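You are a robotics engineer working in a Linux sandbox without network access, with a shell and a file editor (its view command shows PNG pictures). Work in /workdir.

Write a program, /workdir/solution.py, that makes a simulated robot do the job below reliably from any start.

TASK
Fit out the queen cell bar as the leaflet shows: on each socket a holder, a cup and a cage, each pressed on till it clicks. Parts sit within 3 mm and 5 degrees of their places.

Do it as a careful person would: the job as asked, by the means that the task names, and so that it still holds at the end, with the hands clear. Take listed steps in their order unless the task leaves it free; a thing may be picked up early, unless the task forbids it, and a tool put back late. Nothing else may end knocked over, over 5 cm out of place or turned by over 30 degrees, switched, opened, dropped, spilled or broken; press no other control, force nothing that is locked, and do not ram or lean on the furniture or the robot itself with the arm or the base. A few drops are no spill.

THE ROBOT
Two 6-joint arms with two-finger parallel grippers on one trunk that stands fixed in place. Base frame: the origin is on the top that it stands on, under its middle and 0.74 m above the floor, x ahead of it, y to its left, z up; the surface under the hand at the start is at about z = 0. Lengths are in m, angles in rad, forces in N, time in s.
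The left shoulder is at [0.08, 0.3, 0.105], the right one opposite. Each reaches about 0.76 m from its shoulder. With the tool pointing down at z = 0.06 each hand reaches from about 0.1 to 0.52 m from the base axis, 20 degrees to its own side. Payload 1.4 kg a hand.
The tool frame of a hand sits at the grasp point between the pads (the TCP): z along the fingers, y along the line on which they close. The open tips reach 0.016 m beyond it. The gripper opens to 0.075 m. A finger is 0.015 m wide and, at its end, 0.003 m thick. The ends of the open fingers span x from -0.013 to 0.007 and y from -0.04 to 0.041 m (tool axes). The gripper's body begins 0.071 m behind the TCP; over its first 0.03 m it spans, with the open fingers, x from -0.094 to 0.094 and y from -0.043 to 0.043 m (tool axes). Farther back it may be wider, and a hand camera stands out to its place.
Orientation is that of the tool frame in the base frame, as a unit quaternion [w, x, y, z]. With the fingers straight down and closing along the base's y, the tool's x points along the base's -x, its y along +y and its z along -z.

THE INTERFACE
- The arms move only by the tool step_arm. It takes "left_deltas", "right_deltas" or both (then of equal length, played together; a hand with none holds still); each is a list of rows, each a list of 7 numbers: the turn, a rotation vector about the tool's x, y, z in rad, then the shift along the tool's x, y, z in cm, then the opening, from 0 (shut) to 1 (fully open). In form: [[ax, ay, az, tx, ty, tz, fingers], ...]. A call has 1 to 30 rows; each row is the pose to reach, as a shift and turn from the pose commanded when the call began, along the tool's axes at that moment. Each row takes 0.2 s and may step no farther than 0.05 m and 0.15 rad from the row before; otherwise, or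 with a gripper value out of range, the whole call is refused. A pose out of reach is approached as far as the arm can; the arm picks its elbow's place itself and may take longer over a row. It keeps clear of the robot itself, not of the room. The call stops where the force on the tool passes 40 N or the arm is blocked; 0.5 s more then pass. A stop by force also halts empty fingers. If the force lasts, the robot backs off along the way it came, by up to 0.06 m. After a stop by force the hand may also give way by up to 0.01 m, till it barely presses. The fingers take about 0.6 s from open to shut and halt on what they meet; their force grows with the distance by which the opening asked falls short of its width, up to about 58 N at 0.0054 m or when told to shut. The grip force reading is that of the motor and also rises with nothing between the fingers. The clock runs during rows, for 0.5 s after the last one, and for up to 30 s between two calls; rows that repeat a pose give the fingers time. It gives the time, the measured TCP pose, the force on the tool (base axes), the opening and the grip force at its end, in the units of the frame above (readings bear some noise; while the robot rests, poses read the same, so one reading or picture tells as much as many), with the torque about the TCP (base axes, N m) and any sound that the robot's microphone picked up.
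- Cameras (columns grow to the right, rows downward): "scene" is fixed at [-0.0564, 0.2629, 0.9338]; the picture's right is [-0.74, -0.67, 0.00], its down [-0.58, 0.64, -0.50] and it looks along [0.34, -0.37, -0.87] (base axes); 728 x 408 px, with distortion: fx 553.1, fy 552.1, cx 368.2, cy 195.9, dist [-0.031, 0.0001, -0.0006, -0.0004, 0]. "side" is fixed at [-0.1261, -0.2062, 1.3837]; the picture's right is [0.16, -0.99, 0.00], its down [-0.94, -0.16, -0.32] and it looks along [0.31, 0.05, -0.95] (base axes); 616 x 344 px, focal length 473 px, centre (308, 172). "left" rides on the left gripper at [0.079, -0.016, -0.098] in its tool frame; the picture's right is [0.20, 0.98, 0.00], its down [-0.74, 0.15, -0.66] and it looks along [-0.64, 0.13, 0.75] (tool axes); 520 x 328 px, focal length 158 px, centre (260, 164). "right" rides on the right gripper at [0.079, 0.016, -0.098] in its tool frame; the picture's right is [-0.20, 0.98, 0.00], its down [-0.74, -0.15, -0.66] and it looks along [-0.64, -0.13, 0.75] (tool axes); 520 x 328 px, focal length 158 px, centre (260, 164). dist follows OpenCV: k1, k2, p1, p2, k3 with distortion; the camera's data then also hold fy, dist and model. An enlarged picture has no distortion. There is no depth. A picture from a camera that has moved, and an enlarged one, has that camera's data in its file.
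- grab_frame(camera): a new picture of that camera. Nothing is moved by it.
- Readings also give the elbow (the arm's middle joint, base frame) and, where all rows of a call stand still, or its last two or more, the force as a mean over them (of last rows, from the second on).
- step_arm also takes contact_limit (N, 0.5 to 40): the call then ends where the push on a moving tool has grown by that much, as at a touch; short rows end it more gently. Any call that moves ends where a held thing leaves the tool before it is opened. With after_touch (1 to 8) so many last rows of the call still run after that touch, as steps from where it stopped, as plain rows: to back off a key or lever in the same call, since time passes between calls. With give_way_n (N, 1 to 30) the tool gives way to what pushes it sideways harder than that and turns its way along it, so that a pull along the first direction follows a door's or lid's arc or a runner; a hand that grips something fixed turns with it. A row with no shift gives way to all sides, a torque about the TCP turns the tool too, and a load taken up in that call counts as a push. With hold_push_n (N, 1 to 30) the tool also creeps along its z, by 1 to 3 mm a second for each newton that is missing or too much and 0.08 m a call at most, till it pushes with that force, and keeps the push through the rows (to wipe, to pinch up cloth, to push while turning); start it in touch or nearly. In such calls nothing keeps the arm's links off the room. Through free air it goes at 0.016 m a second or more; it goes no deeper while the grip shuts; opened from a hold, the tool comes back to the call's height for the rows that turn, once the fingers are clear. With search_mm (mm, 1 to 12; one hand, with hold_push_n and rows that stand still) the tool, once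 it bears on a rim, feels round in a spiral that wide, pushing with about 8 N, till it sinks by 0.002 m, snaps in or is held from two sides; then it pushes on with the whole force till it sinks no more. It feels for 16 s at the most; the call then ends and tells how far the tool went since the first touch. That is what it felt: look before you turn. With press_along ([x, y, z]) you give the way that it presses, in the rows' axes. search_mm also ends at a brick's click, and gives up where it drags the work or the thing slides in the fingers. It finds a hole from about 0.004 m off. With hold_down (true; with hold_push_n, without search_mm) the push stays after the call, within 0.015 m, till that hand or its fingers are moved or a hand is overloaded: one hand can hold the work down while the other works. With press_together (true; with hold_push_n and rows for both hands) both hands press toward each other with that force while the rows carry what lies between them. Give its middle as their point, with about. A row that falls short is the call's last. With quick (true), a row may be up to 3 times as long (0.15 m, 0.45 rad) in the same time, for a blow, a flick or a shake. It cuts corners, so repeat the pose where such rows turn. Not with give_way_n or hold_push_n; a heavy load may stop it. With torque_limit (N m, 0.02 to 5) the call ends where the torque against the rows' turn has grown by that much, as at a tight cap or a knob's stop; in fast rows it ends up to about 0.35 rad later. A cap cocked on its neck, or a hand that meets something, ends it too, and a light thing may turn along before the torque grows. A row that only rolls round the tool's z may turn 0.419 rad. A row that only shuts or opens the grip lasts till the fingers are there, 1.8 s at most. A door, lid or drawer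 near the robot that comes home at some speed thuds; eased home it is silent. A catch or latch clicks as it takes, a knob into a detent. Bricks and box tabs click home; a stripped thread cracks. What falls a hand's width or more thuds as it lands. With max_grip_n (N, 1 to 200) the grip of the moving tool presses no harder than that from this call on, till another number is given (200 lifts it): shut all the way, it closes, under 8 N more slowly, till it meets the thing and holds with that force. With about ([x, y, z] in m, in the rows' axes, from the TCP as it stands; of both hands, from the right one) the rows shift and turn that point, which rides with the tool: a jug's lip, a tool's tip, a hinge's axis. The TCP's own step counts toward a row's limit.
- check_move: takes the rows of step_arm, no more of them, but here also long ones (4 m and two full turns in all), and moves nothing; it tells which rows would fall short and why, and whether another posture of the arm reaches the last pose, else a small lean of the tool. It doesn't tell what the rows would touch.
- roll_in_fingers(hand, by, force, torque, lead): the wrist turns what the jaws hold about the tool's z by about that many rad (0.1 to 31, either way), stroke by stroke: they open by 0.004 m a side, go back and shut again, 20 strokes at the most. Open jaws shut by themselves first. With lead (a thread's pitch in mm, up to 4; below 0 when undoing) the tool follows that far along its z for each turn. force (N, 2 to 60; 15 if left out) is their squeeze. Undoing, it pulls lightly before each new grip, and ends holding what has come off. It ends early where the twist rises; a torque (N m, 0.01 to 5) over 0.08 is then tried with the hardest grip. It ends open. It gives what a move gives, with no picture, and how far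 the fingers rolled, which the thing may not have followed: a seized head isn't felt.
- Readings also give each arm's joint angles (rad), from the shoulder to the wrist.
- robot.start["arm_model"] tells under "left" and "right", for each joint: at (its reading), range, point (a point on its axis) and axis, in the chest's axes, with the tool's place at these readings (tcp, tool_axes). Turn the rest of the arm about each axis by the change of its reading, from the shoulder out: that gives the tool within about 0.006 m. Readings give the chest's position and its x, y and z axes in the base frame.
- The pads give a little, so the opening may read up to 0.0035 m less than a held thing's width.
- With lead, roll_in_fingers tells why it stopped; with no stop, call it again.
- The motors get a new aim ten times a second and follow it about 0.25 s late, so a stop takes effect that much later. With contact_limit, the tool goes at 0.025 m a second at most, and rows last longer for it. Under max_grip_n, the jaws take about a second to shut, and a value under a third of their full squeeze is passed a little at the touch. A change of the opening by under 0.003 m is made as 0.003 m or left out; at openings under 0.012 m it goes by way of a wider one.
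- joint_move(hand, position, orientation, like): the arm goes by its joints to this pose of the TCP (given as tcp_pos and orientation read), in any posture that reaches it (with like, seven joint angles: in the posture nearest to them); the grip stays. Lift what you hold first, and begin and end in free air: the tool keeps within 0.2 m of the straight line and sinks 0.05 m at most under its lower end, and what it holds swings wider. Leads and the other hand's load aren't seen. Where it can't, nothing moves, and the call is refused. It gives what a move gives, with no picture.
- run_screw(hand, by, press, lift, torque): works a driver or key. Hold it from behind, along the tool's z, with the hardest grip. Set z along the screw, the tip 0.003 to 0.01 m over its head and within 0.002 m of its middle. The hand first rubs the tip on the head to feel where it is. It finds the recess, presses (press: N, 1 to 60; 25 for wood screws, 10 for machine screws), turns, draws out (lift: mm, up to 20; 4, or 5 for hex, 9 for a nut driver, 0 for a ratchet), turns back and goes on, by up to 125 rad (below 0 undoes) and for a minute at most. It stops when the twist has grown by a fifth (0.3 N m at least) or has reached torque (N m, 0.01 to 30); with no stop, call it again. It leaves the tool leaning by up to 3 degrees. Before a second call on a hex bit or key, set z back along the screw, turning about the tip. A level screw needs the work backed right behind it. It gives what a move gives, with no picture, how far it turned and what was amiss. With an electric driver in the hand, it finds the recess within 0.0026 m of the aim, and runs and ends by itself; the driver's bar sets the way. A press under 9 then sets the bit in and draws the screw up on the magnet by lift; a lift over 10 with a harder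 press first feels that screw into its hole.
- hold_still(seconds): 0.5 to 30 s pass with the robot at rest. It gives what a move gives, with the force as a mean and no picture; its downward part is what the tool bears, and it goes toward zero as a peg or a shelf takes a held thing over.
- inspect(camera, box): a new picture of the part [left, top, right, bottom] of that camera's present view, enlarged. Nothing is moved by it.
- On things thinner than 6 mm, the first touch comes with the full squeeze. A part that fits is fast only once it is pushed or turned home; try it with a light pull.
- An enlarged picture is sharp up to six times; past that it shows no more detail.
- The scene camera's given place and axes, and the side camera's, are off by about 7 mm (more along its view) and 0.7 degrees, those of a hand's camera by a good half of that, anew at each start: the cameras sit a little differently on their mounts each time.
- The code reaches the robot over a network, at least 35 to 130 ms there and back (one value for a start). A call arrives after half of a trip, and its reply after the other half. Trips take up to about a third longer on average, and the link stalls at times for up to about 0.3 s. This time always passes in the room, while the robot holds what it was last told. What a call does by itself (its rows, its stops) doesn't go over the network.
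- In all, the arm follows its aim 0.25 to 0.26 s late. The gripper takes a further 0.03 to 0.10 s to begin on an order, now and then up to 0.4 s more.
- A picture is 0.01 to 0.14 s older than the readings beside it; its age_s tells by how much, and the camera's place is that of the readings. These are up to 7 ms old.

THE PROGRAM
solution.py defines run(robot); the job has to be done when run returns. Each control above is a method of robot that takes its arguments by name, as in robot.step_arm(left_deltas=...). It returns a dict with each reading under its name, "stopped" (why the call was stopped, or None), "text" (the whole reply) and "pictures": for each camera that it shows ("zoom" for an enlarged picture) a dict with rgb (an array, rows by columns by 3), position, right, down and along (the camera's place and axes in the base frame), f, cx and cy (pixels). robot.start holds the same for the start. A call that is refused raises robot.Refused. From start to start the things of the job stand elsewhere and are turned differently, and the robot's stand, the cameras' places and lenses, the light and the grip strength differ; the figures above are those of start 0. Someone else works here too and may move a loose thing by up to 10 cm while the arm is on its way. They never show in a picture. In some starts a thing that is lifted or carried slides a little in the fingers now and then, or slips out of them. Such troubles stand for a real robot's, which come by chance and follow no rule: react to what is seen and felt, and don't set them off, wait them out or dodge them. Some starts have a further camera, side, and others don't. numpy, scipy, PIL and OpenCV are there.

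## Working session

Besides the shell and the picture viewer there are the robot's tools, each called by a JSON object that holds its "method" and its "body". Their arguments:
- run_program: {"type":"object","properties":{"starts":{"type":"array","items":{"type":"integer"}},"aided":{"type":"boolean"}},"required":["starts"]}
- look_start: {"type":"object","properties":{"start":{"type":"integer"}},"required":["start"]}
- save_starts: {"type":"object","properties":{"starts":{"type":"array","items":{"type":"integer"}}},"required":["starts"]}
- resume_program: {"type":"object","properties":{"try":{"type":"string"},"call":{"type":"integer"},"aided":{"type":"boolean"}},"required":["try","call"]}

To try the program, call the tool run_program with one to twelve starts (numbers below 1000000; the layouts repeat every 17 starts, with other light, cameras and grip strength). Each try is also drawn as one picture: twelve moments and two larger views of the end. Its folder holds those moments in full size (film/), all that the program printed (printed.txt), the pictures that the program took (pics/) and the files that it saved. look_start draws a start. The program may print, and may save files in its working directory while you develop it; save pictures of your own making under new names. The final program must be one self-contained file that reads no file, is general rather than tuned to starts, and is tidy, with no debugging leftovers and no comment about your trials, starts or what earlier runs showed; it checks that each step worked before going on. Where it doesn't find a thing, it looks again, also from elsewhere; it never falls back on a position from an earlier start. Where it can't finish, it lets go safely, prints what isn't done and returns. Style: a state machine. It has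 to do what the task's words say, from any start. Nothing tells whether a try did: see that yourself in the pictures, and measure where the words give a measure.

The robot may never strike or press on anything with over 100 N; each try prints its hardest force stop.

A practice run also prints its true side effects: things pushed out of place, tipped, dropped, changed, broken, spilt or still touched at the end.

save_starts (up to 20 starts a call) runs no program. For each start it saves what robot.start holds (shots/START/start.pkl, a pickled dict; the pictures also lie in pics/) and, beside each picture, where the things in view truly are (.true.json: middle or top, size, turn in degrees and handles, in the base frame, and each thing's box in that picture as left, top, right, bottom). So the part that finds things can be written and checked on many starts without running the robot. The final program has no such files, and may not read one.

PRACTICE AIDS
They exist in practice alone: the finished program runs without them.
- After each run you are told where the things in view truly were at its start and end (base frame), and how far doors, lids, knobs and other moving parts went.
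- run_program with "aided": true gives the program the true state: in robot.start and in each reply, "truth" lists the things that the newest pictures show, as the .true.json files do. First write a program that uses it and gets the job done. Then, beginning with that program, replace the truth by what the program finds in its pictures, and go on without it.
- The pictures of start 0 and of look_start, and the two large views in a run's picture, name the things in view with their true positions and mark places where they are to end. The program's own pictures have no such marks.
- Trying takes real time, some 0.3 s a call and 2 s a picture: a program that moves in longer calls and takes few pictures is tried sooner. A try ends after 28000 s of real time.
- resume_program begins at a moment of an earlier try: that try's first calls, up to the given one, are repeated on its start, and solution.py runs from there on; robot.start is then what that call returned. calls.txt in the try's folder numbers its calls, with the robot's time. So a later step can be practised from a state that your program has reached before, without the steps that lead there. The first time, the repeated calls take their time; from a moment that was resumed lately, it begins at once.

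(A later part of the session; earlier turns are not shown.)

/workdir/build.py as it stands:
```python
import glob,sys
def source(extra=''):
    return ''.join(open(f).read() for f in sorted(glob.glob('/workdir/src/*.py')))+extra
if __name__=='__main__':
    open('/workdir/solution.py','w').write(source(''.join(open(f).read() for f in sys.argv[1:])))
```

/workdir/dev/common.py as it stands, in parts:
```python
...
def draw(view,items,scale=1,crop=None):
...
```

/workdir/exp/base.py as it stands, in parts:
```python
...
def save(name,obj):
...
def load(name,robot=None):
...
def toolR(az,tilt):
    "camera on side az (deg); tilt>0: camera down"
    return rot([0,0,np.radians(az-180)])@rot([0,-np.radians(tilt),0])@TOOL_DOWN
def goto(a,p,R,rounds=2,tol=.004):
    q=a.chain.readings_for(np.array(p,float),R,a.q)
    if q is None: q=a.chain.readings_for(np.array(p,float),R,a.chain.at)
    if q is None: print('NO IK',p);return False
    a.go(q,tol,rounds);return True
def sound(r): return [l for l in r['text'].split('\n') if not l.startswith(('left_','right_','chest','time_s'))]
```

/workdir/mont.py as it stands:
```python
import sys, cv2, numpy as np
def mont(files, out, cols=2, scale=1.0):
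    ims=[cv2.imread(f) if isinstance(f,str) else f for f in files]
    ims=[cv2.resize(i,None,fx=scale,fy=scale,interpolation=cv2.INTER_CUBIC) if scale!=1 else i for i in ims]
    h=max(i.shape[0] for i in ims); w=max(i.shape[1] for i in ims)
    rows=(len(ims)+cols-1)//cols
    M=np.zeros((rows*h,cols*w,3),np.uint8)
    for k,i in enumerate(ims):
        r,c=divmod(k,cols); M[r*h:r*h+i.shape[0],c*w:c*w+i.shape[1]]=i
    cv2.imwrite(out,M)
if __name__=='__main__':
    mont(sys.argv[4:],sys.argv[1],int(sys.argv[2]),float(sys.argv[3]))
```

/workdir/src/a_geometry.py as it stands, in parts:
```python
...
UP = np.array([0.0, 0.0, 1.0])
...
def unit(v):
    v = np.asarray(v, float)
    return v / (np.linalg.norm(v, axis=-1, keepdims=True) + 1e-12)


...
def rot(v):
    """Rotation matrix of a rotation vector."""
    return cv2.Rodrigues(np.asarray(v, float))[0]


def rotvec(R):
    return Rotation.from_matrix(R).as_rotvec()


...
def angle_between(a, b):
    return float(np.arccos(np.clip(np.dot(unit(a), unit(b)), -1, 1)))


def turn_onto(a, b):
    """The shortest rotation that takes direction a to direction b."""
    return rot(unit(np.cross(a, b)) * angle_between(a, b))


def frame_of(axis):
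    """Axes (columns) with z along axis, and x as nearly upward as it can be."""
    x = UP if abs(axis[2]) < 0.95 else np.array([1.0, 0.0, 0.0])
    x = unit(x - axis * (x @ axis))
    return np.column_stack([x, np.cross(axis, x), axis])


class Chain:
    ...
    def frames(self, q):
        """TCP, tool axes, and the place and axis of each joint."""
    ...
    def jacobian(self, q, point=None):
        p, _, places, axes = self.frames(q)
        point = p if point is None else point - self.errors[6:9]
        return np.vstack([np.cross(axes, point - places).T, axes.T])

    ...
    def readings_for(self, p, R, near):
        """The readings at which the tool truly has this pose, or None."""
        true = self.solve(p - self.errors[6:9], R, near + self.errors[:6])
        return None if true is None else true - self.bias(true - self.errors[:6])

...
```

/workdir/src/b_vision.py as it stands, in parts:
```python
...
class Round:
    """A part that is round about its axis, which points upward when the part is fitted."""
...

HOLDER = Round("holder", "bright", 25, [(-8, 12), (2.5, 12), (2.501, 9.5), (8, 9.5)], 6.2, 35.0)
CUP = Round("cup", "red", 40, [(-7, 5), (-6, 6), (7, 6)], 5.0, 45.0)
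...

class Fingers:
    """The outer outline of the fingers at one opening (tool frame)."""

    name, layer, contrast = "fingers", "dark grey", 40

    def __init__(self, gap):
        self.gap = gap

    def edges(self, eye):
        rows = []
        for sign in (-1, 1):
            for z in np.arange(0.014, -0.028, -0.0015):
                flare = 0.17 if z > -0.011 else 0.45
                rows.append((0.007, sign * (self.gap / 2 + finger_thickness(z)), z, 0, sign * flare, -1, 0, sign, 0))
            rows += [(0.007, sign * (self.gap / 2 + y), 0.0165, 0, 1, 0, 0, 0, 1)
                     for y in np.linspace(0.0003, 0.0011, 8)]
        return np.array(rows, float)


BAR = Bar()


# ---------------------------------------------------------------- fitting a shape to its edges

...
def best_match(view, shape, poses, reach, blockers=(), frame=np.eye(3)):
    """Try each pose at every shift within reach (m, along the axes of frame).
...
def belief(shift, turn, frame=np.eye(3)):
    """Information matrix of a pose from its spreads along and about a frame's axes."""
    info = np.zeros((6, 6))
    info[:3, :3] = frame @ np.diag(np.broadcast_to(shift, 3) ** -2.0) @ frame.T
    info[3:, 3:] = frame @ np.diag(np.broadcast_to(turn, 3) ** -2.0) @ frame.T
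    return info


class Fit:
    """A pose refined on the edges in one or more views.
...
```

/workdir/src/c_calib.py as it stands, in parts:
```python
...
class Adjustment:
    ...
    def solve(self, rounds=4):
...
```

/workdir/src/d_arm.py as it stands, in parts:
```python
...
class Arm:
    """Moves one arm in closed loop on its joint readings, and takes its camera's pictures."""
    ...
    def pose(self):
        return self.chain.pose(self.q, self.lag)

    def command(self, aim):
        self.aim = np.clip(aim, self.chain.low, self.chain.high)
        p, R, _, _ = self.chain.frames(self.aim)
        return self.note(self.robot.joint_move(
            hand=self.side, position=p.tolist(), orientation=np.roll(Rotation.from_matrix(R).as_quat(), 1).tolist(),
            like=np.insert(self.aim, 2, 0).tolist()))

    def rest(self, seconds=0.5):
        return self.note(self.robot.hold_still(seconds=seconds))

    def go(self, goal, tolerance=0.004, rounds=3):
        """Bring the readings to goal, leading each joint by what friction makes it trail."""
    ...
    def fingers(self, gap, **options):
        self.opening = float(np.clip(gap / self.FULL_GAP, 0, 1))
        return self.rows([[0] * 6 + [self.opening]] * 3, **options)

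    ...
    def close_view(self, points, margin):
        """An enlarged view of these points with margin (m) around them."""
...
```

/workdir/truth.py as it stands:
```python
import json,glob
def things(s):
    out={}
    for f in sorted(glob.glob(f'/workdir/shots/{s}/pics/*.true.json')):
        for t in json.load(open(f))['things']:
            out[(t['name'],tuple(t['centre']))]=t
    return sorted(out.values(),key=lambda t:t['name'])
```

View /workdir/v/a.png

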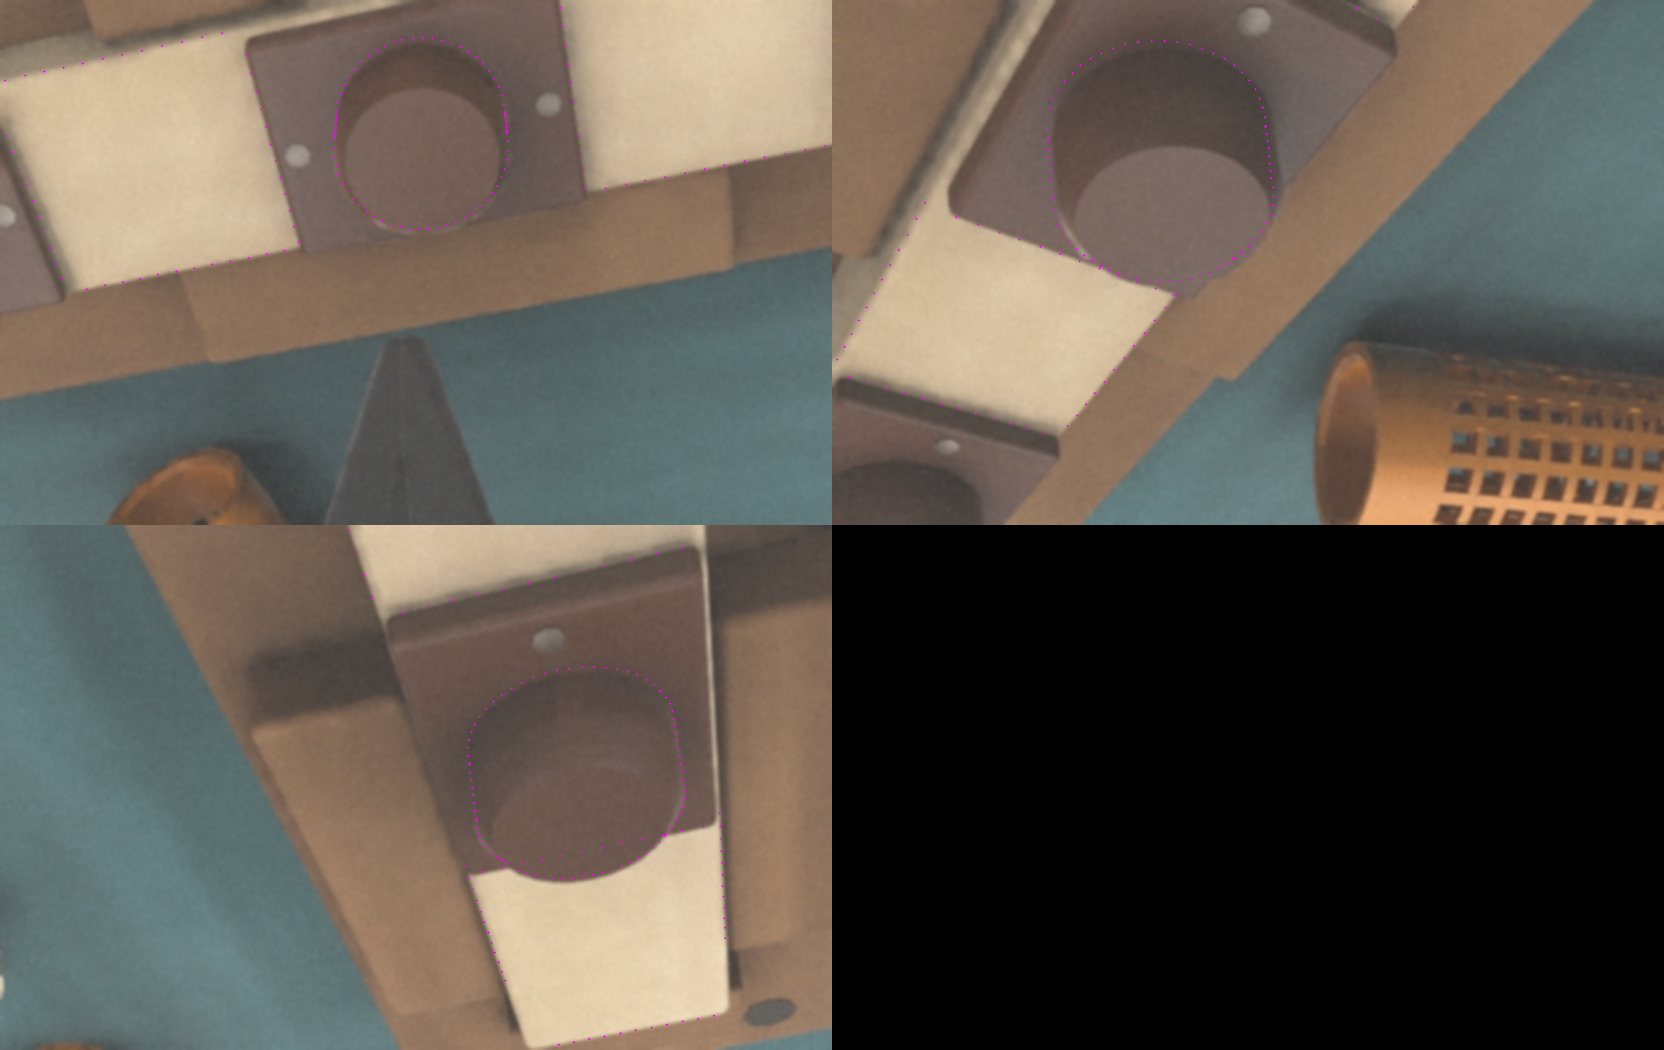

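```bash
cd /workdir; python3 - <<'EOF'
s=open('src/b_vision.py').read()
a=s.index('HOLDER = Round');b=s.index('class Fingers')
s=s[:a]+'''HOLDER = Round("holder", "bright", 25, [(-8, 12), (2.8, 12), (2.801, 9.3), (8, 9.3)], 6.15, 34.5)
CUP = Round("cup", "red", 40, [(-7, 4.7), (-6, 5.75), (7, 5.75)], 4.5, 44.0)
CAGE = Round("cage", "orange", 50, [(-33, 11.45), (31.5, 11.45), (33, 9.5)], 9.7, 70.3)
STUD = Round("stud", "bright", 25, [(-3.75, 8.15), (2.9, 8.15), (3.75, 7.4)], seat=30.25)
KINDS = (HOLDER, CUP, CAGE)


class Bar:
    """The pale wood that shows between the dark socket plates.

    Its frame has x along the bar and its origin on the wood under the given socket.
    """

    name, layer, contrast = "bar", "bright", 55
    PITCH, HALF_LENGTH, HALF_WIDTH, PLATE = 0.056, 0.168, 0.0118, 0.015
    TOP, PLATE_HEIGHT = 0.024, 0.0024
    SOCKETS = (np.arange(5) - 2) * PITCH

    def __init__(self, socket=2):
        self.origin = self.SOCKETS[socket]

    def edges(self, eye):
        rows, width = [], np.linspace(-0.01, 0.01, 12)
        for sign in (-1, 1):
            for x in self.SOCKETS + sign * self.PLATE - self.origin:
                z = self.PLATE_HEIGHT if (x - eye[0]) * sign > 0 else 0.0
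                rows += [(x, y, z, 0, 1, 0, -sign, 0, 0) for y in width]
            for gap in (np.arange(6) - 2.5) * self.PITCH - self.origin:
                rows += [(gap + x, sign * self.HALF_WIDTH, 0, 1, 0, 0, 0, sign, 0) for x in width]
            rows += [(sign * self.HALF_LENGTH - self.origin, y, 0, 0, 1, 0, sign, 0, 0) for y in width]
        return np.array(rows, float)


'''+s[b:]
s=s.replace('\nBAR = Bar()\n\n','')
open('src/b_vision.py','w').write(s)
EOF
cat > exp/lib.py <<'EOF'
LOG=[];PICS=[]
def P(*a): print(*a,file=open('log.txt','a'))
def tr(r,kind,near):
    T=[t for t in r.get('truth') or [] if t['name'].endswith(kind.name)]
    if not T: return None
    t=min(T,key=lambda t:np.linalg.norm(np.array(t['centre'])-near));return np.array(t['centre'])*1e3,t['tilt']
def truth(a,kind,near): return tr(a.robot.inspect(camera='scene',box=[0,0,728,408]),kind,near)
def find(a,kind,c,ax,reach,spin=0,tag=''):
    ends=[c-ax*kind.length/2,c+ax*kind.length/2]
    v=a.close_view(ends,kind.radius+reach)
    s,c1,A=best_match(v,kind,[(c,frame_of(rot([0,0,np.radians(d)])@ax)) for d in np.arange(-spin,spin+1,8)],reach)
    f=Fit([v],kind,c1,A,belief(.006,[.03,.03,.15] if kind is not HOLDER else .02))
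    P(tag,'find',kind.name,'%.2f %.2f'%(s,f.support),f.centre*1e3,f.axis);PICS.append((tag,v,kind.name,f.centre,f.axes));return f.centre,f.axis
def pick(a,kind,c,ax,R,ct,force,gap):
    a.fingers(gap)
    goto(a,c-R@ct+UP*.07,R,1)
    for h,reach in((.03,.012),(.012,.005),(0,.003)):
        goto(a,c-R@ct+UP*h,R,3);c,ax1=find(a,kind,c,ax,reach,8*(kind is not HOLDER),'pick%.3f'%h)
        if kind is not HOLDER:
            R=turn_onto(ax*[1,1,0],ax1*[1,1,0])@R;ax=ax1
        p,Rn=a.pose();P(' in tool',Rn.T@(c-p)*1e3,'want',ct*1e3)
    r=a.fingers(0,max_grip_n=force);P('grip',a.gap,r[a.side+'_grasp_force'],sound(r))
    p,Rn=a.pose();h=[Rn.T@(c-p)*[1,0,1],unit(Rn.T@ax*[1,0,1])]
    goto(a,p+UP*.06,Rn,1);return inhand(a,kind,h,.004,'lift')[0]
def inhand(a,kind,h,reach,tag,extra=None):
    p,R=a.pose();c,ax=p+R@h[0],R@h[1]
    v=a.close_view([c-ax*kind.length/2,c+ax*kind.length/2]+(extra or []),kind.radius+.006)
    s,c1,A=best_match(v,kind,[(c,frame_of(rot(v.tool[:,1]*d)@ax)) for d in(0,-.1,.1)],[reach,.001,reach],frame=v.tool)
    f=Fit([v],kind,c1,A,belief([.003,.0005,.003],[.02,.1,.02],v.tool))
    h=[v.tool.T@(f.centre-v.tcp),v.tool.T@f.axis]
    P(tag,'inhand %.2f %.2f'%(s,f.support),h[0]*1e3,'gamma %.1f side %.1f'%(np.degrees(np.arctan2(h[1][0],-h[1][2])),np.degrees(h[1][1])),'gap',a.gap);PICS.append((tag,v,kind.name,f.centre,f.axes))
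    return h,v,f
def socket(a,k,S,A,reach,block,v2,tag):
    v=a.close_view([S-A[:,0]*.075,S+A[:,0]*.075],.02);sh=Bar(k)
    s,c,_=best_match(v,sh,[(S,A)],reach,block)
    f=Fit([v]+v2,sh,c,A,belief(.006,.015),block)
    P(tag,'bar %.2f %.2f'%(s,f.support),f.centre*1e3,np.degrees(rotvec(f.axes@A.T)));PICS.append((tag,v,k,f.centre,f.axes));return f.centre,f.axes
def state(a,tag,kind=None,near=None):
    r=a.reply;p,R=a.pose()
    P(tag,'p',p*1e3,'aim-q',(a.aim-a.q)*1e3,'F',r[a.side+'_force'],'T',r[a.side+'_wrist_torque'],sound(r),truth(a,kind,near) if kind else '')
    LOG.append((tag,a.q.copy(),a.aim.copy(),r[a.side+'_force'],r[a.side+'_wrist_torque']))
def align(a,kind,h,k,S,A,R,heights,below):
    for hh,reach in heights:
        R=turn_onto(R@h[1],UP)@R
        c=S+UP*(kind.seat-Bar.TOP+hh)
        goto(a,c-R@h[0],R,3,.003)
        h,v,f=inhand(a,kind,h,.002,'al%.3f'%hh)
        block=[(kind,f.centre,f.axis)]+[(b,S+A[:,0]*(x-Bar.SOCKETS[k])+UP*(b.seat-Bar.TOP),UP) for x in Bar.SOCKETS for b in below]
        S,A=socket(a,k,S,A,reach,block,[v],'al%.3f'%hh)
        P(' foot rel seat',(f.centre-f.axis*kind.length/2-S-UP*(kind.seat-Bar.TOP-kind.length/2))*1e3,'tilt %.1f'%np.degrees(angle_between(f.axis,A[:,2])))
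    return h,S,A,R
EOF
cat > exp/e2.py <<'EOF'
def run(robot):
    d=load('/workdir/runs/008_start0/state.pkl',robot);a=d['arms']['right']
    R=toolR(200,0)
    h=pick(a,HOLDER,np.array([.305,-.027,.006]),UP,R,np.array([0,0,.0095]),25,.042)
    S,A=np.array([.225,-.1774,.0225]),rot([0,0,np.pi/2]);R=toolR(180,0)
    goto(a,S+UP*.09,R,1)
    h,S,A,R=align(a,HOLDER,h,2,S,A,R,[(.03,.008),(.016,.003),(.011,.002),(.011,.002)],[STUD])
    true=np.array([.235,-.18,.04])
    state(a,'start',HOLDER,true)
    p,R=a.pose()
    a.go(a.chain.readings_for(p-UP*.005,R,a.q),.002,1);state(a,'down',HOLDER,true)
    for i in range(16):
        J=a.chain.jacobian(a.q);a.command(a.aim+np.linalg.solve(J,[0,0,-.002,0,0,0]));state(a,'push%d'%i);a.rest();state(a,'   rest',HOLDER,true)
    inhand(a,HOLDER,h,.004,'pressed')
    a.command(a.q);a.fingers(.04);p,R=a.pose();goto(a,p+UP*.05,R,1);state(a,'end',HOLDER,true)
    PICS.append(('end',a.close_view(S,.03),2,S,A))
    save('state.pkl',dict(arms=d['arms'],pics=PICS,log=LOG))
EOF
cat >> dev/common.py <<'EOF'
def sheet(run,sel=None,cols=3,scale=1,out='/workdir/v/a.png'):
    d=load(run+'/state.pkl');ims=[]
    for i,(tag,v,k,c,A) in enumerate(d['pics']):
        if sel is not None and i not in sel: continue
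        im=draw(v,[(Bar(k) if isinstance(k,int) else {x.name:x for x in KINDS}[k],c,A)])
        cv2.putText(im,'%d %s'%(i,tag),(5,15),0,.5,(0,255,255),1);ims.append(im)
    mont(ims,out,cols,scale);return d
EOF
python3 build.py exp/base.py exp/lib.py exp/e2.py; python3 -c "import solution"; tail -n 1 runs/008_start0/calls.txt
```

```text
192 152.6 s hold_still
```

{"method": "resume_program", "body": {"try": "008_start0", "call": 192, "aided": true}}

```text
start 0: the program crashed; ended at 252 s after 121 calls; force stops 0; side effects: none; picture: runs/009_start0/film.png
truly, at the start (base frame, m): cup holder middle [0.316, -0.032, 0.008], turned -165.0 degrees; queen cell cup middle [0.212, 0.136, 0.006], turned 10.0 degrees; cell cage middle [0.324, 0.038, 0.012], turned 161.0 degrees; cup holder middle [0.432, -0.169, 0.008], turned 177.0 degrees; queen cell cup middle [0.26, 0.051, 0.006], turned -66.0 degrees; cell cage middle [0.207, -0.55, 0.012], turned -149.0 degrees; cup holder middle [0.367, 0.173, 0.008], turned -149.0 degrees; queen cell cup middle [0.462, -0.306, 0.006], turned -175.0 degrees; cell cage middle [0.319, -0.215, 0.012], turned 107.0 degrees; cup holder middle [0.465, 0.058, 0.008], turned -5.0 degrees; queen cell cup middle [0.397, 0.068, 0.006], turned 55.0 degrees; cell cage middle [0.429, -0.091, 0.012], turned 141.0 degrees; cup holder middle [0.548, 0.096, 0.008], turned 151.0 degrees; queen cell cup middle [0.406, -0.282, 0.006], turned -50.0 degrees; cell cage middle [0.429, -0.427, 0.012], turned -33.0 degrees; leaflet middle [0.612, -0.244, 0.133], turned -97.0 degrees
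truly, at the end (base frame, m): cup holder middle [0.234, -0.18, 0.036], turned 173.0 degrees; queen cell cup middle [0.212, 0.136, 0.006], turned 10.0 degrees; cell cage middle [0.324, 0.038, 0.012], turned 161.0 degrees; cup holder middle [0.432, -0.169, 0.008], turned 177.0 degrees; queen cell cup middle [0.26, 0.051, 0.006], turned -66.0 degrees; cell cage middle [0.207, -0.55, 0.012], turned -149.0 degrees; cup holder middle [0.367, 0.173, 0.008], turned -149.0 degrees; cell cage middle [0.319, -0.215, 0.012], turned 107.0 degrees; cup holder middle [0.465, 0.058, 0.008], turned -5.0 degrees; queen cell cup middle [0.397, 0.068, 0.006], turned 55.0 degrees; cell cage middle [0.429, -0.091, 0.012], turned 141.0 degrees; cup holder middle [0.548, 0.096, 0.008], turned 151.0 degrees; cell cage middle [0.429, -0.427, 0.012], turned -33.0 degrees; cell bar middle [0.235, -0.18, 0.024], turned -90.0 degrees; leaflet middle [0.612, -0.244, 0.133], turned -97.0 degrees; enamel mug middle [0.66, 0.32, 0.04], turned -60.0 degrees
Traceback (most recent call last):
  File "solution.py", line 907, in run
    save('state.pkl',dict(arms=d['arms'],pics=PICS,log=LOG))
    ~~~~^^^^^^^^^^^^^^^^^^^^^^^^^^^^^^^^^^^^^^^^^^^^^^^^^^^^
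  File "solution.py", line 815, in save
    pickle.dump(strip(obj),open(name,'wb'))
                ~~~~~^^^^^
  File "solution.py", line 812, in strip
    if isinstance(o,dict): return {k:strip(v) for k,v in o.items()}
                                     ~~~~~^^^
  File "solution.py", line 812, in strip
    if isinstance(o,dict): return {k:strip(v) for k,v in o.items()}
                                     ~~~~~^^^
  File "solution.py", line 808, in strip
    if isinstance(o,Arm): d=dict(o.__dict__);d.pop('robot');d.pop('reply');d['chain']=strip(d['chain']);return ('#Arm',d)
                                                            ~~~~~^^^^^^^^^
KeyError: 'reply'
```

```bash
cd /workdir; sed -i "s/d.pop('reply')/d.pop('reply',0)/" exp/base.py; cut -c1-220 runs/009_start0/log.txt
```

```text
pick0.030 find holder 0.86 0.82 [305.42 -27.12   2.87] [-0.   -0.01  1.  ]
 in tool [-0.45 -0.73 43.52] want [0.  0.  9.5]
pick0.012 find holder 0.81 0.81 [305.62 -26.93   4.24] [-0.   -0.01  1.  ]
 in tool [-1.88 -0.29 19.48] want [0.  0.  9.5]
pick0.000 find holder 0.82 0.83 [305.26 -26.59   2.48] [ 0.   -0.01  1.  ]
 in tool [-1.51 -0.58 14.52] want [0.  0.  9.5]
grip 0.0227 22.3 ["right joints allow a turn about the tool's z of: [1.571, -2.618]"]
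lift inhand 0.63 0.65 [-1.01 -0.63 14.69] gamma 0.1 side -0.1 gap 0.0227
al0.030 inhand 0.59 0.67 [-0.88 -0.61 14.44] gamma 0.1 side -0.1 gap 0.0227
al0.030 bar 0.78 0.99 [ 225.17 -176.93   22.73] [ 0.36 -0.38  0.15]
 foot rel seat [ 2.99 -0.17 30.28] tilt 0.2
al0.016 inhand 0.59 0.69 [-0.84 -0.59 14.38] gamma 0.0 side -0.3 gap 0.0227
al0.016 bar 0.71 0.99 [ 225.37 -176.83   22.74] [0.   0.06 0.21]
 foot rel seat [-0.24 -1.49 15.26] tilt 0.6
al0.011 inhand 0.60 0.72 [-0.79 -0.58 14.29] gamma 0.0 side -0.1 gap 0.0227
al0.011 bar 0.72 0.99 [ 224.77 -176.92   22.41] [-0.09  0.07  0.02]
 foot rel seat [ 1.01 -0.38 11.49] tilt 0.5
al0.011 inhand 0.63 0.69 [-0.8  -0.58 14.31] gamma -0.0 side -0.2 gap 0.0227
al0.011 bar 0.73 0.98 [ 225.39 -177.1    22.82] [ 0.12 -0.11 -0.06]
 foot rel seat [-0.84 -1.29  9.95] tilt 0.7
start p [ 223.82 -177.71   57.58] aim-q [  3.34 -16.55   3.83  -9.92   0.05   1.05] F [1.6, 0.6, -0.3] T [-0.03, 0.02, 0.0] [] (array([ 233., -181.,   47.]), 1)
down p [ 223.67 -177.25   53.08] aim-q [ -0.35  14.63  12.99 -14.38  -0.15  -0.17] F [-0.8, -0.5, 2.3] T [-0.06, 0.07, 0.0] [] (array([ 233., -181.,   43.]), 1)
push0 p [ 225.   -176.92   51.49] aim-q [  1.65  15.04  15.12 -11.91  -0.15  -0.17] F [2.7, -0.4, 7.3] T [-0.11, 0.19, 0.02] [] 
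   rest p [ 225.58 -176.96   51.37] aim-q [ 1.65 15.04 15.12 -9.91 -2.15 -0.17] F [0.7, -0.2, 3.8] T [-0.07, 0.1, 0.0] [] (array([ 234., -180.,   41.]), 4)
push1 p [ 225.33 -176.64   51.37] aim-q [ -0.35  17.5   21.2  -18.46  -2.15  -0.17] F [1.4, 0.4, 4.5] T [-0.06, 0.1, 0.0] [] 
   rest p [ 225.33 -176.64   51.37] aim-q [ -0.35  17.5   21.2  -18.46  -2.15  -0.17] F [1.3, -0.4, 5.3] T [-0.06, 0.1, 0.03] [] (array([ 234., -180.,   41.]), 4)
push2 p [ 225.14 -176.75   50.65] aim-q [ -0.35  19.96  24.29 -24.    -2.15  -0.17] F [1.3, 0.5, 6.3] T [-0.09, 0.06, 0.02] [] 
   rest p [ 225.14 -176.75   50.65] aim-q [ -0.35  19.96  24.29 -24.    -2.15  -0.17] F [1.8, 0.0, 6.6] T [-0.08, 0.05, 0.04] [] (array([ 234., -180.,   41.]), 4)
push3 p [ 225.01 -176.83   50.17] aim-q [ -0.35  22.45  28.36 -30.56  -2.15  -0.17] F [0.5, 0.1, 8.7] T [-0.08, 0.08, 0.01] [] 
   rest p [ 225.42 -176.58   50.1 ] aim-q [ -0.35  22.45  28.36 -28.56  -2.15  -0.17] F [1.3, 1.0, 8.7] T [-0.09, 0.12, 0.02] [] (array([ 234., -180.,   40.]), 4)
push4 p [ 225.09 -176.79   49.66] aim-q [ -0.35  24.95  32.42 -36.12  -2.15  -0.17] F [1.3, 0.6, 10.6] T [-0.11, 0.07, 0.01] [] 
   rest p [ 224.91 -176.5    49.7 ] aim-q [ -0.35  24.95  32.42 -36.12  -0.15  -0.17] F [1.7, 0.5, 9.9] T [-0.1, 0.12, 0.02] [] (array([ 234., -180.,   40.]), 4)
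push5 p [ 225.05 -176.42   49.42] aim-q [ -0.35  27.47  37.47 -42.69  -0.15  -0.17] F [1.1, 0.7, 11.3] T [-0.12, 0.1, 0.02] [] 
   rest p [ 224.92 -176.5    48.95] aim-q [ -0.35  27.47  35.47 -40.69  -0.15  -0.17] F [1.4, -1.4, 11.1] T [-0.11, 0.11, -0.01] [] (array([ 234., -180.,   39.]), 4)
push6 p [ 224.99 -176.45   48.43] aim-q [ -0.35  30.02  39.5  -46.28  -0.15  -0.17] F [0.9, -0.1, 11.9] T [-0.14, 0.14, 0.03] [] 
   rest p [ 224.99 -176.45   48.43] aim-q [ -0.35  30.02  39.5  -46.28  -0.15  -0.17] F [2.0, -1.2, 11.4] T [-0.12, 0.12, -0.03] [] (array([ 234., -180.,   39.]), 4)
push7 p [ 225.27 -176.29   47.88] aim-q [ -0.35  32.59  43.52 -50.87  -0.15  -0.17] F [1.5, 0.6, 14.3] T [-0.13, 0.1, -0.01] [] 
   rest p [ 225.   -176.45   47.68] aim-q [ -0.35  32.59  42.52 -50.87  -0.15  -0.17] F [2.0, 0.5, 14.1] T [-0.14, 0.13, 0.02] [] (array([ 234., -180.,   38.]), 4)
push8 p [ 225.4  -176.21   47.61] aim-q [ -0.35  35.18  48.53 -57.47  -0.15  -0.17] F [0.9, 0.6, 15.0] T [-0.11, 0.15, 0.03] [] 
   rest p [ 224.86 -176.53   47.2 ] aim-q [ -0.35  35.18  46.53 -57.47  -0.15  -0.17] F [0.6, -0.5, 15.7] T [-0.12, 0.12, 0.04] [] (array([ 234., -180.,   38.]), 4)
push9 p [ 224.86 -176.53   44.95] aim-q [ -0.35  37.8   43.52 -54.07  -0.15  -0.17] F [1.8, -0.1, 14.9] T [-0.12, 0.18, 0.0] ['heard: snap'] 
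   rest p [ 224.86 -176.53   44.95] aim-q [ -0.35  37.8   43.52 -54.07  -0.15  -0.17] F [1.2, -0.3, 16.1] T [-0.11, 0.24, -0.02] [] (array([ 234., -180.,   36.]), 4)
push10 p [ 225.06 -176.41   44.91] aim-q [ -0.35  40.49  49.47 -61.72  -0.15  -0.17] F [2.3, -0.2, 16.6] T [-0.11, 0.24, 0.01] [] 
   rest p [ 225.06 -176.41   44.91] aim-q [ -0.35  40.49  49.47 -61.72  -0.15  -0.17] F [1.8, -0.7, 18.2] T [-0.14, 0.24, 0.0] [] (array([ 234., -180.,   36.]), 4)
push11 p [ 225.06 -176.41   44.91] aim-q [ -0.35  43.18  55.42 -70.36  -0.15  -0.17] F [2.4, 0.5, 18.1] T [-0.14, 0.26, -0.03] [] 
   rest p [ 225.06 -176.41   44.91] aim-q [ -0.35  43.18  55.42 -70.36  -0.15  -0.17] F [1.9, 0.0, 18.3] T [-0.19, 0.2, -0.01] [] (array([ 234., -180.,   35.]), 3)
push12 p [ 225.42 -176.2    44.66] aim-q [ -0.35  44.87  61.37 -77.    -0.15  -0.17] F [1.9, 0.0, 20.4] T [-0.14, 0.26, -0.01] [] 
   rest p [ 224.75 -176.21   44.48] aim-q [ -0.35  45.87  59.37 -77.     1.85  -0.17] F [2.6, 1.1, 21.2] T [-0.18, 0.26, 0.03] [] (array([ 234., -180.,   35.]), 3)
push13 p [ 224.48 -176.38   44.28] aim-q [ -0.35  48.58  64.31 -85.65   1.85  -0.17] F [3.1, 0.2, 23.0] T [-0.2, 0.3, 0.01] [] 
   rest p [ 224.89 -176.13   44.21] aim-q [ -0.35  48.58  64.31 -83.65   1.85  -0.17] F [2.1, 0.7, 22.2] T [-0.25, 0.34, -0.02] [] (array([ 234., -180.,   35.]), 3)
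push14 p [ 223.79 -176.79   43.4 ] aim-q [ -0.35  51.3   66.25 -92.3    1.85  -0.17] F [1.8, -0.3, 23.8] T [-0.2, 0.27, 0.0] [] 
   rest p [ 223.79 -176.79   43.4 ] aim-q [ -0.35  51.3   66.25 -92.3    1.85  -0.17] F [3.9, -0.1, 24.2] T [-0.23, 0.29, 0.02] [] (array([ 234., -180.,   35.]), 3)
push15 p [ 223.9  -177.2    42.93] aim-q [  1.65  54.06  70.16 -98.97   1.85  -0.17] F [2.3, 1.8, 24.5] T [-0.29, 0.29, 0.0] [] 
   rest p [ 223.73 -176.91   42.97] aim-q [  1.65  54.06  70.16 -98.97   3.85  -0.17] F [1.8, -0.4, 25.0] T [-0.3, 0.29, -0.05] [] (array([ 234., -180.,   35.]), 3)
pressed inhand 0.61 0.67 [-1.05 -0.65 14.38] gamma 2.7 side 0.1 gap 0.0227
end p [ 227.23 -173.19   98.52] aim-q [  2.23 -11.27  -8.51   9.82   4.86   3.2 ] F [1.5, -0.5, -1.8] T [0.08, -0.04, -0.01] [] (array([ 234., -180.,   36.]), 3)
```

```bash
cd /workdir; cat > exp/e3.py <<'EOF'
def run(robot):
    d=load('/workdir/runs/008_start0/state.pkl',robot);a=d['arms']['right'];rng=np.random.default_rng(0);L=[];D=[]
    fr=Arm.FRICTION
    for p,R in(([.3,-.25,.13],toolR(180,0)),([.24,-.1,.15],toolR(20,-45))):
        goto(a,p,R,2);base=a.q.copy()
        for i in range(40):
            dq=rng.choice([-1,1],6)*rng.choice([0,.002,.004,.007,.012,.025],6);dq=np.where(np.abs(a.q-base)>.03,-np.abs(dq)*np.sign(a.q-base),dq)
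            q0,aim0=a.q.copy(),a.aim.copy()
            a.command(np.where(dq!=0,q0+dq+np.sign(dq)*fr,q0+.6*(aim0-q0)));q1=a.q.copy();a.rest();q2=a.q.copy();a.rest(1.);L.append((q0,aim0,dq,a.aim.copy(),q1,q2,a.q.copy()))
        for i in range(10):
            goal=base+rng.uniform(-.01,.01,6);a.command(goal);p0,R0,_,_=a.chain.frames(goal);rows=[]
            for k in range(14):
                p1,R1,_,_=a.chain.frames(goal+(-1)**k*(fr+.010-.0012*k));rows+=[np.r_[rotvec(R0.T@R1),R0.T@(p1-p0)*100,a.opening].tolist()]*2
            a.rows(rows+[[0]*6+[a.opening]]);D.append((goal,a.q.copy()))
    K=np.array([80,80,80,10,10,10.])
    for p,R in(([.33,-.42,.0],toolR(250,0)),([.33,-.42,.0],toolR(30,-30)),([.33,-.42,.0],toolR(270,30))):
        p=np.array([.30,-.46,0]);goto(a,p+UP*.1,R,1);goto(a,p+UP*.03,R,1);goto(a,p+UP*.008,R,1);q0=a.q.copy();aim0=a.aim.copy();J=a.chain.jacobian(q0)
        for F in(2,4,7,10,13,16,10,3):
            a.command(aim0+J[:3].T@[0,0,-F]/K);a.rest();state(a,'F%d'%F)
        goto(a,p+UP*.1,R,1)
    a.go(a.home,rounds=1)
    save('state.pkl',dict(arms=d['arms'],L=L,D=D,log=LOG))
EOF
python3 build.py exp/base.py exp/lib.py exp/e3.py; python3 -c "import solution"
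```

```text
(no output)
```

{"method": "resume_program", "body": {"try": "008_start0", "call": 192, "aided": true}}

```text
start 0: the program ran to its end; ended at 669 s after 350 calls; force stops 0; side effects: none; picture: runs/010_start0/film.png
truly, at the start (base frame, m): cup holder middle [0.316, -0.032, 0.008], turned -165.0 degrees; queen cell cup middle [0.212, 0.136, 0.006], turned 10.0 degrees; cell cage middle [0.324, 0.038, 0.012], turned 161.0 degrees; cup holder middle [0.432, -0.169, 0.008], turned 177.0 degrees; queen cell cup middle [0.26, 0.051, 0.006], turned -66.0 degrees; cell cage middle [0.207, -0.55, 0.012], turned -149.0 degrees; cup holder middle [0.367, 0.173, 0.008], turned -149.0 degrees; queen cell cup middle [0.462, -0.306, 0.006], turned -175.0 degrees; cell cage middle [0.319, -0.215, 0.012], turned 107.0 degrees; cup holder middle [0.465, 0.058, 0.008], turned -5.0 degrees; queen cell cup middle [0.397, 0.068, 0.006], turned 55.0 degrees; cell cage middle [0.429, -0.091, 0.012], turned 141.0 degrees; cup holder middle [0.548, 0.096, 0.008], turned 151.0 degrees; queen cell cup middle [0.406, -0.282, 0.006], turned -50.0 degrees; cell cage middle [0.429, -0.427, 0.012], turned -33.0 degrees; leaflet middle [0.612, -0.244, 0.133], turned -97.0 degrees
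truly, at the end (base frame, m): cup holder middle [0.316, -0.032, 0.008], turned -165.0 degrees; queen cell cup middle [0.212, 0.136, 0.006], turned 10.0 degrees; cell cage middle [0.324, 0.038, 0.012], turned 161.0 degrees; cup holder middle [0.432, -0.169, 0.008], turned 177.0 degrees; queen cell cup middle [0.26, 0.051, 0.006], turned -66.0 degrees; cell cage middle [0.207, -0.55, 0.012], turned -149.0 degrees; cup holder middle [0.367, 0.173, 0.008], turned -149.0 degrees; queen cell cup middle [0.462, -0.306, 0.006], turned -175.0 degrees; cell cage middle [0.319, -0.215, 0.012], turned 107.0 degrees; cup holder middle [0.465, 0.058, 0.008], turned -5.0 degrees; queen cell cup middle [0.397, 0.068, 0.006], turned 55.0 degrees; cell cage middle [0.429, -0.091, 0.012], turned 141.0 degrees; cup holder middle [0.548, 0.096, 0.008], turned 151.0 degrees; queen cell cup middle [0.406, -0.282, 0.006], turned -50.0 degrees; cell cage middle [0.429, -0.427, 0.012], turned -33.0 degrees; cell bar middle [0.235, -0.18, 0.024], turned -90.0 degrees
NO IK [0.24, -0.1, 0.15]
NO IK [ 0.3  -0.46  0.1 ]
NO IK [ 0.3  -0.46  0.03]
NO IK [ 0.3  -0.46  0.01]
NO IK [ 0.3  -0.46  0.1 ]
```

```bash
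cd /workdir/dev; python3 - <<'EOF'
from common import *
d=load('../runs/010_start0/state.pkl');L=np.array(d['L']);D=np.array(d['D']);ch=d['arms']['right'].chain
q0,aim0,dq,aim,q1,q2,q3=L.transpose(1,0,2)
print('creep',np.abs(q2-q1).mean(0)*1e3,np.abs(q3-q2).mean(0)*1e3)
for j in range(6):
    print('j',j)
    for m in(0,.002,.004,.007,.012,.025):
        s=''
        for sg in(1,-1):
            k=np.isclose(dq[:,j],sg*m)
            if k.any(): e=(q2-q0-dq)[k,j]*1e3;s+='  %+d: n%2d err %5.1f sd %4.1f'%(sg,k.sum(),e.mean(),e.std())
        print('  ',m,s)
e=(D[:,1]-D[:,0])*1e3;print('dither',e[:10].mean(0),e[:10].std(0),e[10:].mean(0),e[10:].std(0))
X=[];Y=[]
for tag,q,aim,F,T in d['log']:
    tau=-ch.jacobian(q).T@np.r_[F,T];print(tag,(aim-q)*1e3,tau,F)
EOF
```

```text
creep [0.58 0.5  1.31 1.7  1.79 1.6 ] [0.21 0.23 0.71 0.05 0.11 0.11]
j 0
   0   +1: n16 err  -0.1 sd  1.1  -1: n16 err  -0.1 sd  1.1
   0.002   +1: n 7 err   1.7 sd  2.4  -1: n11 err  -1.5 sd  2.7
   0.004   +1: n 8 err   0.5 sd  2.2  -1: n 1 err   2.0 sd  0.0
   0.007   +1: n10 err  -0.9 sd  1.6  -1: n 4 err   0.5 sd  0.9
   0.012   +1: n 6 err  -3.2 sd  1.2  -1: n 7 err   3.6 sd  1.7
   0.025   +1: n 5 err  -2.0 sd  1.7  -1: n 5 err   1.2 sd  1.5
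j 1
   0   +1: n13 err  -0.2 sd  0.9  -1: n13 err  -0.2 sd  0.9
   0.002   +1: n 4 err  -1.0 sd  1.0  -1: n 6 err   0.8 sd  0.9
   0.004   +1: n 5 err  -2.4 sd  1.5  -1: n 9 err   3.7 sd  0.9
   0.007   +1: n 6 err  -4.3 sd  2.1  -1: n 9 err   6.3 sd  0.9
   0.012   +1: n 3 err  -3.7 sd  0.9  -1: n11 err   9.2 sd  1.9
   0.025   +1: n 7 err  -2.1 sd  1.9  -1: n 7 err   8.6 sd  3.8
j 2
   0   +1: n 6 err   0.0 sd  2.0  -1: n 6 err   0.0 sd  2.0
   0.002   +1: n 7 err   0.4 sd  1.0  -1: n 9 err   0.7 sd  2.4
   0.004   +1: n 8 err   3.0 sd  1.4  -1: n 9 err   1.9 sd  1.9
   0.007   +1: n 7 err   1.4 sd  2.3  -1: n 8 err   3.3 sd  2.7
   0.012   +1: n 4 err  -0.2 sd  2.3  -1: n 9 err   1.9 sd  2.0
   0.025   +1: n 5 err   1.8 sd  1.6  -1: n 8 err   3.1 sd  1.8
j 3
   0   +1: n 7 err   0.9 sd  1.8  -1: n 7 err   0.9 sd  1.8
   0.002   +1: n 9 err   0.9 sd  1.0  -1: n 9 err  -0.4 sd  2.2
   0.004   +1: n 5 err  -0.2 sd  3.2  -1: n 8 err   0.5 sd  2.3
   0.007   +1: n 9 err  -0.7 sd  1.9  -1: n 7 err   2.1 sd  1.6
   0.012   +1: n 6 err  -2.3 sd  2.4  -1: n 6 err   3.3 sd  1.9
   0.025   +1: n 6 err  -1.7 sd  2.3  -1: n 8 err   2.6 sd  2.5
j 4
   0   +1: n18 err   0.1 sd  1.0  -1: n18 err   0.1 sd  1.0
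   0.002   +1: n 6 err   2.8 sd  1.2  -1: n 8 err  -2.9 sd  1.3
   0.004   +1: n 8 err   4.3 sd  1.6  -1: n 3 err  -4.3 sd  3.1
   0.007   +1: n 9 err   2.8 sd  1.9  -1: n 9 err  -3.3 sd  1.8
   0.012   +1: n 7 err   4.0 sd  2.1  -1: n 3 err  -2.7 sd  0.9
   0.025   +1: n 3 err   3.3 sd  0.5  -1: n 6 err  -0.8 sd  2.3
j 5
   0   +1: n14 err  -0.1 sd  1.3  -1: n14 err  -0.1 sd  1.3
   0.002   +1: n10 err   0.5 sd  1.2  -1: n 8 err  -0.0 sd  0.9
   0.004   +1: n 5 err  -1.6 sd  1.5  -1: n 1 err   1.0 sd  0.0
   0.007   +1: n 7 err  -2.6 sd  1.5  -1: n 6 err   3.2 sd  0.9
   0.012   +1: n 9 err  -2.6 sd  2.5  -1: n 8 err   2.1 sd  1.6
   0.025   +1: n 6 err  -2.7 sd  1.8  -1: n 6 err   1.5 sd  2.4
dither [ 0.9   2.91  0.42  2.58  0.49 -0.79] [1.67 1.62 2.84 2.22 0.7  2.11] [-0.55  0.69  1.87  2.15  0.66 -0.79] [1.35 2.35 3.2  2.03 0.59 1.73]
F2 [  0.62  29.32  33.09 -50.04  -7.13  -4.21] [-0.33  3.31  3.52  0.51 -0.31  0.08] [2.4, -0.1, 12.2]
F4 [  0.62  36.17  39.2  -46.57 -14.12  -3.77] [-0.3   3.58  3.2   0.05 -0.33 -0.07] [0.7, 1.2, 13.8]
F7 [  2.62  46.45  46.36 -41.37 -27.61  -3.11] [ 0.04  4.45  4.08  0.19 -0.67  0.02] [0.4, -0.3, 16.9]
F10 [  2.62  56.72  54.52 -34.17 -41.1   -2.44] [-0.25  4.95  4.56  0.26 -0.54  0.01] [1.0, 0.6, 18.7]
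F13 [ -1.38  65.    63.68 -28.96 -54.58  -3.78] [ 0.1   5.5   4.83  0.07 -0.81  0.01] [-0.2, -0.2, 21.1]
F16 [  0.62  75.28  66.84 -23.76 -68.07  -1.12] [ 0.03  6.22  5.36 -0.04 -0.9  -0.02] [-0.4, 0.3, 24.2]
F10 [ -1.38  56.72  54.52 -34.17 -41.1   -4.44] [-0.1   5.01  4.83  0.39 -0.65  0.09] [1.4, -0.5, 18.9]
F3 [  0.62  33.74  34.14 -46.31 -12.63  -3.99] [-0.27  2.99  2.33 -0.23 -0.16 -0.09] [-0.5, 1.7, 11.9]
F2 [  6.74  31.62  29.24 -60.37  38.33  16.51] [ 1.    2.73  1.77 -0.36  0.82  0.04] [-5.2, -0.7, 12.3]
F4 [  6.74  36.71  32.45 -57.46  60.    16.04] [ 1.19  3.07  2.04 -0.39  0.96  0.06] [-6.0, -1.1, 13.9]
F7 [  8.74  45.84  38.27 -50.6   95.01  15.34] [ 1.09  3.73  2.86 -0.17  1.25  0.03] [-4.9, -1.5, 16.2]
F10 [ 10.74  54.97  45.09 -44.74 130.02  14.63] [ 1.05  4.41  3.22 -0.29  1.6   0.06] [-5.5, -0.9, 19.3]
F13 [ 10.74  64.11  50.91 -39.88 165.04  12.93] [ 1.46  4.95  3.9  -0.13  1.72 -0.05] [-5.9, -2.1, 21.3]
F16 [ 10.74  71.24  58.73 -35.01 201.05  12.23] [ 1.07  5.5   4.19 -0.24  2.19 -0.02] [-5.2, -1.0, 23.9]
F10 [ 10.74  54.97  45.09 -44.74 132.02  13.63] [ 1.13  4.29  3.5  -0.01  1.52  0.03] [-4.6, -2.0, 18.2]
F3 [ 10.74  33.66  27.85 -54.41  53.66  16.27] [ 1.14  2.8   1.97 -0.29  0.82  0.05] [-5.4, -1.4, 12.6]
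F2 [ 6.79 13.06 -0.24 13.47 11.    3.91] [-0.01  0.12 -0.35 -0.26  0.    0.13] [-1.6, 1.1, 0.1]
F4 [ 4.79 12.31  6.34 13.31 12.01  3.06] [-0.01  0.27  0.01 -0.14  0.13  0.09] [-1.0, 0.6, 0.9]
F7 [ 6.79 16.68 13.2  18.08 13.02  1.79] [0.34 0.7  0.67 0.08 0.14 0.07] [-1.4, -0.6, 2.5]
F10 [ 6.79 10.06 16.06 10.84 14.04  0.52] [ 0.35  0.55  0.74  0.23  0.13 -0.03] [-0.5, -1.1, 1.9]
F13 [ 6.79 10.44 16.92  9.6  13.05 -2.76] [ 0.2   0.54  0.58  0.09  0.18 -0.02] [-0.4, -0.4, 2.0]
F16 [ 6.79 12.81 14.78 12.37 13.06 -4.03] [ 0.28  0.45  0.64  0.22  0.08 -0.03] [-0.3, -1.0, 1.5]
F10 [  4.79  -5.94  -2.94   0.84 -20.96  -1.48] [ 0.28 -0.14 -0.57 -0.27 -0.39  0.09] [-2.3, 0.5, -0.7]
F3 [  3.79 -13.82 -17.95 -10.61 -18.     3.49] [ 0.36 -0.71 -0.7  -0.03 -0.64  0.03] [-1.3, -0.9, -2.8]
```

```bash
cd /workdir; ls shots/3/pics; python3 - <<'EOF'
from truth import things
for s in range(17):
    T=things(s);b=[t for t in T if t['name']=='cell bar'];l=[t for t in T if t['name']=='leaflet']
    print(s,[t['centre'] for t in b],[(t['centre'][:2],t['yaw']) for t in l],len(T),sorted({t['name'] for t in T}-{'cell bar','leaflet','cup holder','cell cage','queen cell cup'}))
EOF
python3 mont.py v/a.png 3 0.85 $(for s in 3 5 8 10 12 13 14 16 7; do ls shots/$s/pics/*scene.png; done)
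```

```text
000_left.json
000_left.png
000_left.true.json
000_right.json
000_right.png
000_right.true.json
000_scene.json
000_scene.png
000_scene.true.json
000_side.json
000_side.png
000_side.true.json
0 [] [([0.612, -0.244], -97.0)] 16 []
1 [] [([0.601, -0.235], -96.0)] 16 []
2 [[0.235, -0.23, 0.024]] [] 16 []
3 [] [] 16 ['enamel mug']
4 [[0.235, -0.18, 0.024]] [] 16 []
5 [] [([0.599, -0.174], -97.0)] 16 []
6 [[0.235, -0.18, 0.024]] [] 16 []
7 [[0.235, 0.17, 0.024]] [] 16 []
8 [] [([0.605, 0.065], -94.0)] 16 []
9 [[0.235, -0.13, 0.024]] [] 16 []
10 [] [] 16 ['enamel mug']
11 [[0.235, -0.23, 0.024]] [([0.615, -0.325], -91.0)] 16 []
12 [] [([0.551, -0.238], -90.0)] 16 ['enamel mug']
13 [] [([0.589, -0.239], -87.0)] 16 []
14 [] [([0.535, 0.099], -86.0)] 16 []
15 [] [([0.556, -0.17], -92.0)] 16 []
16 [] [([0.581, -0.348], -101.0)] 16 []
```

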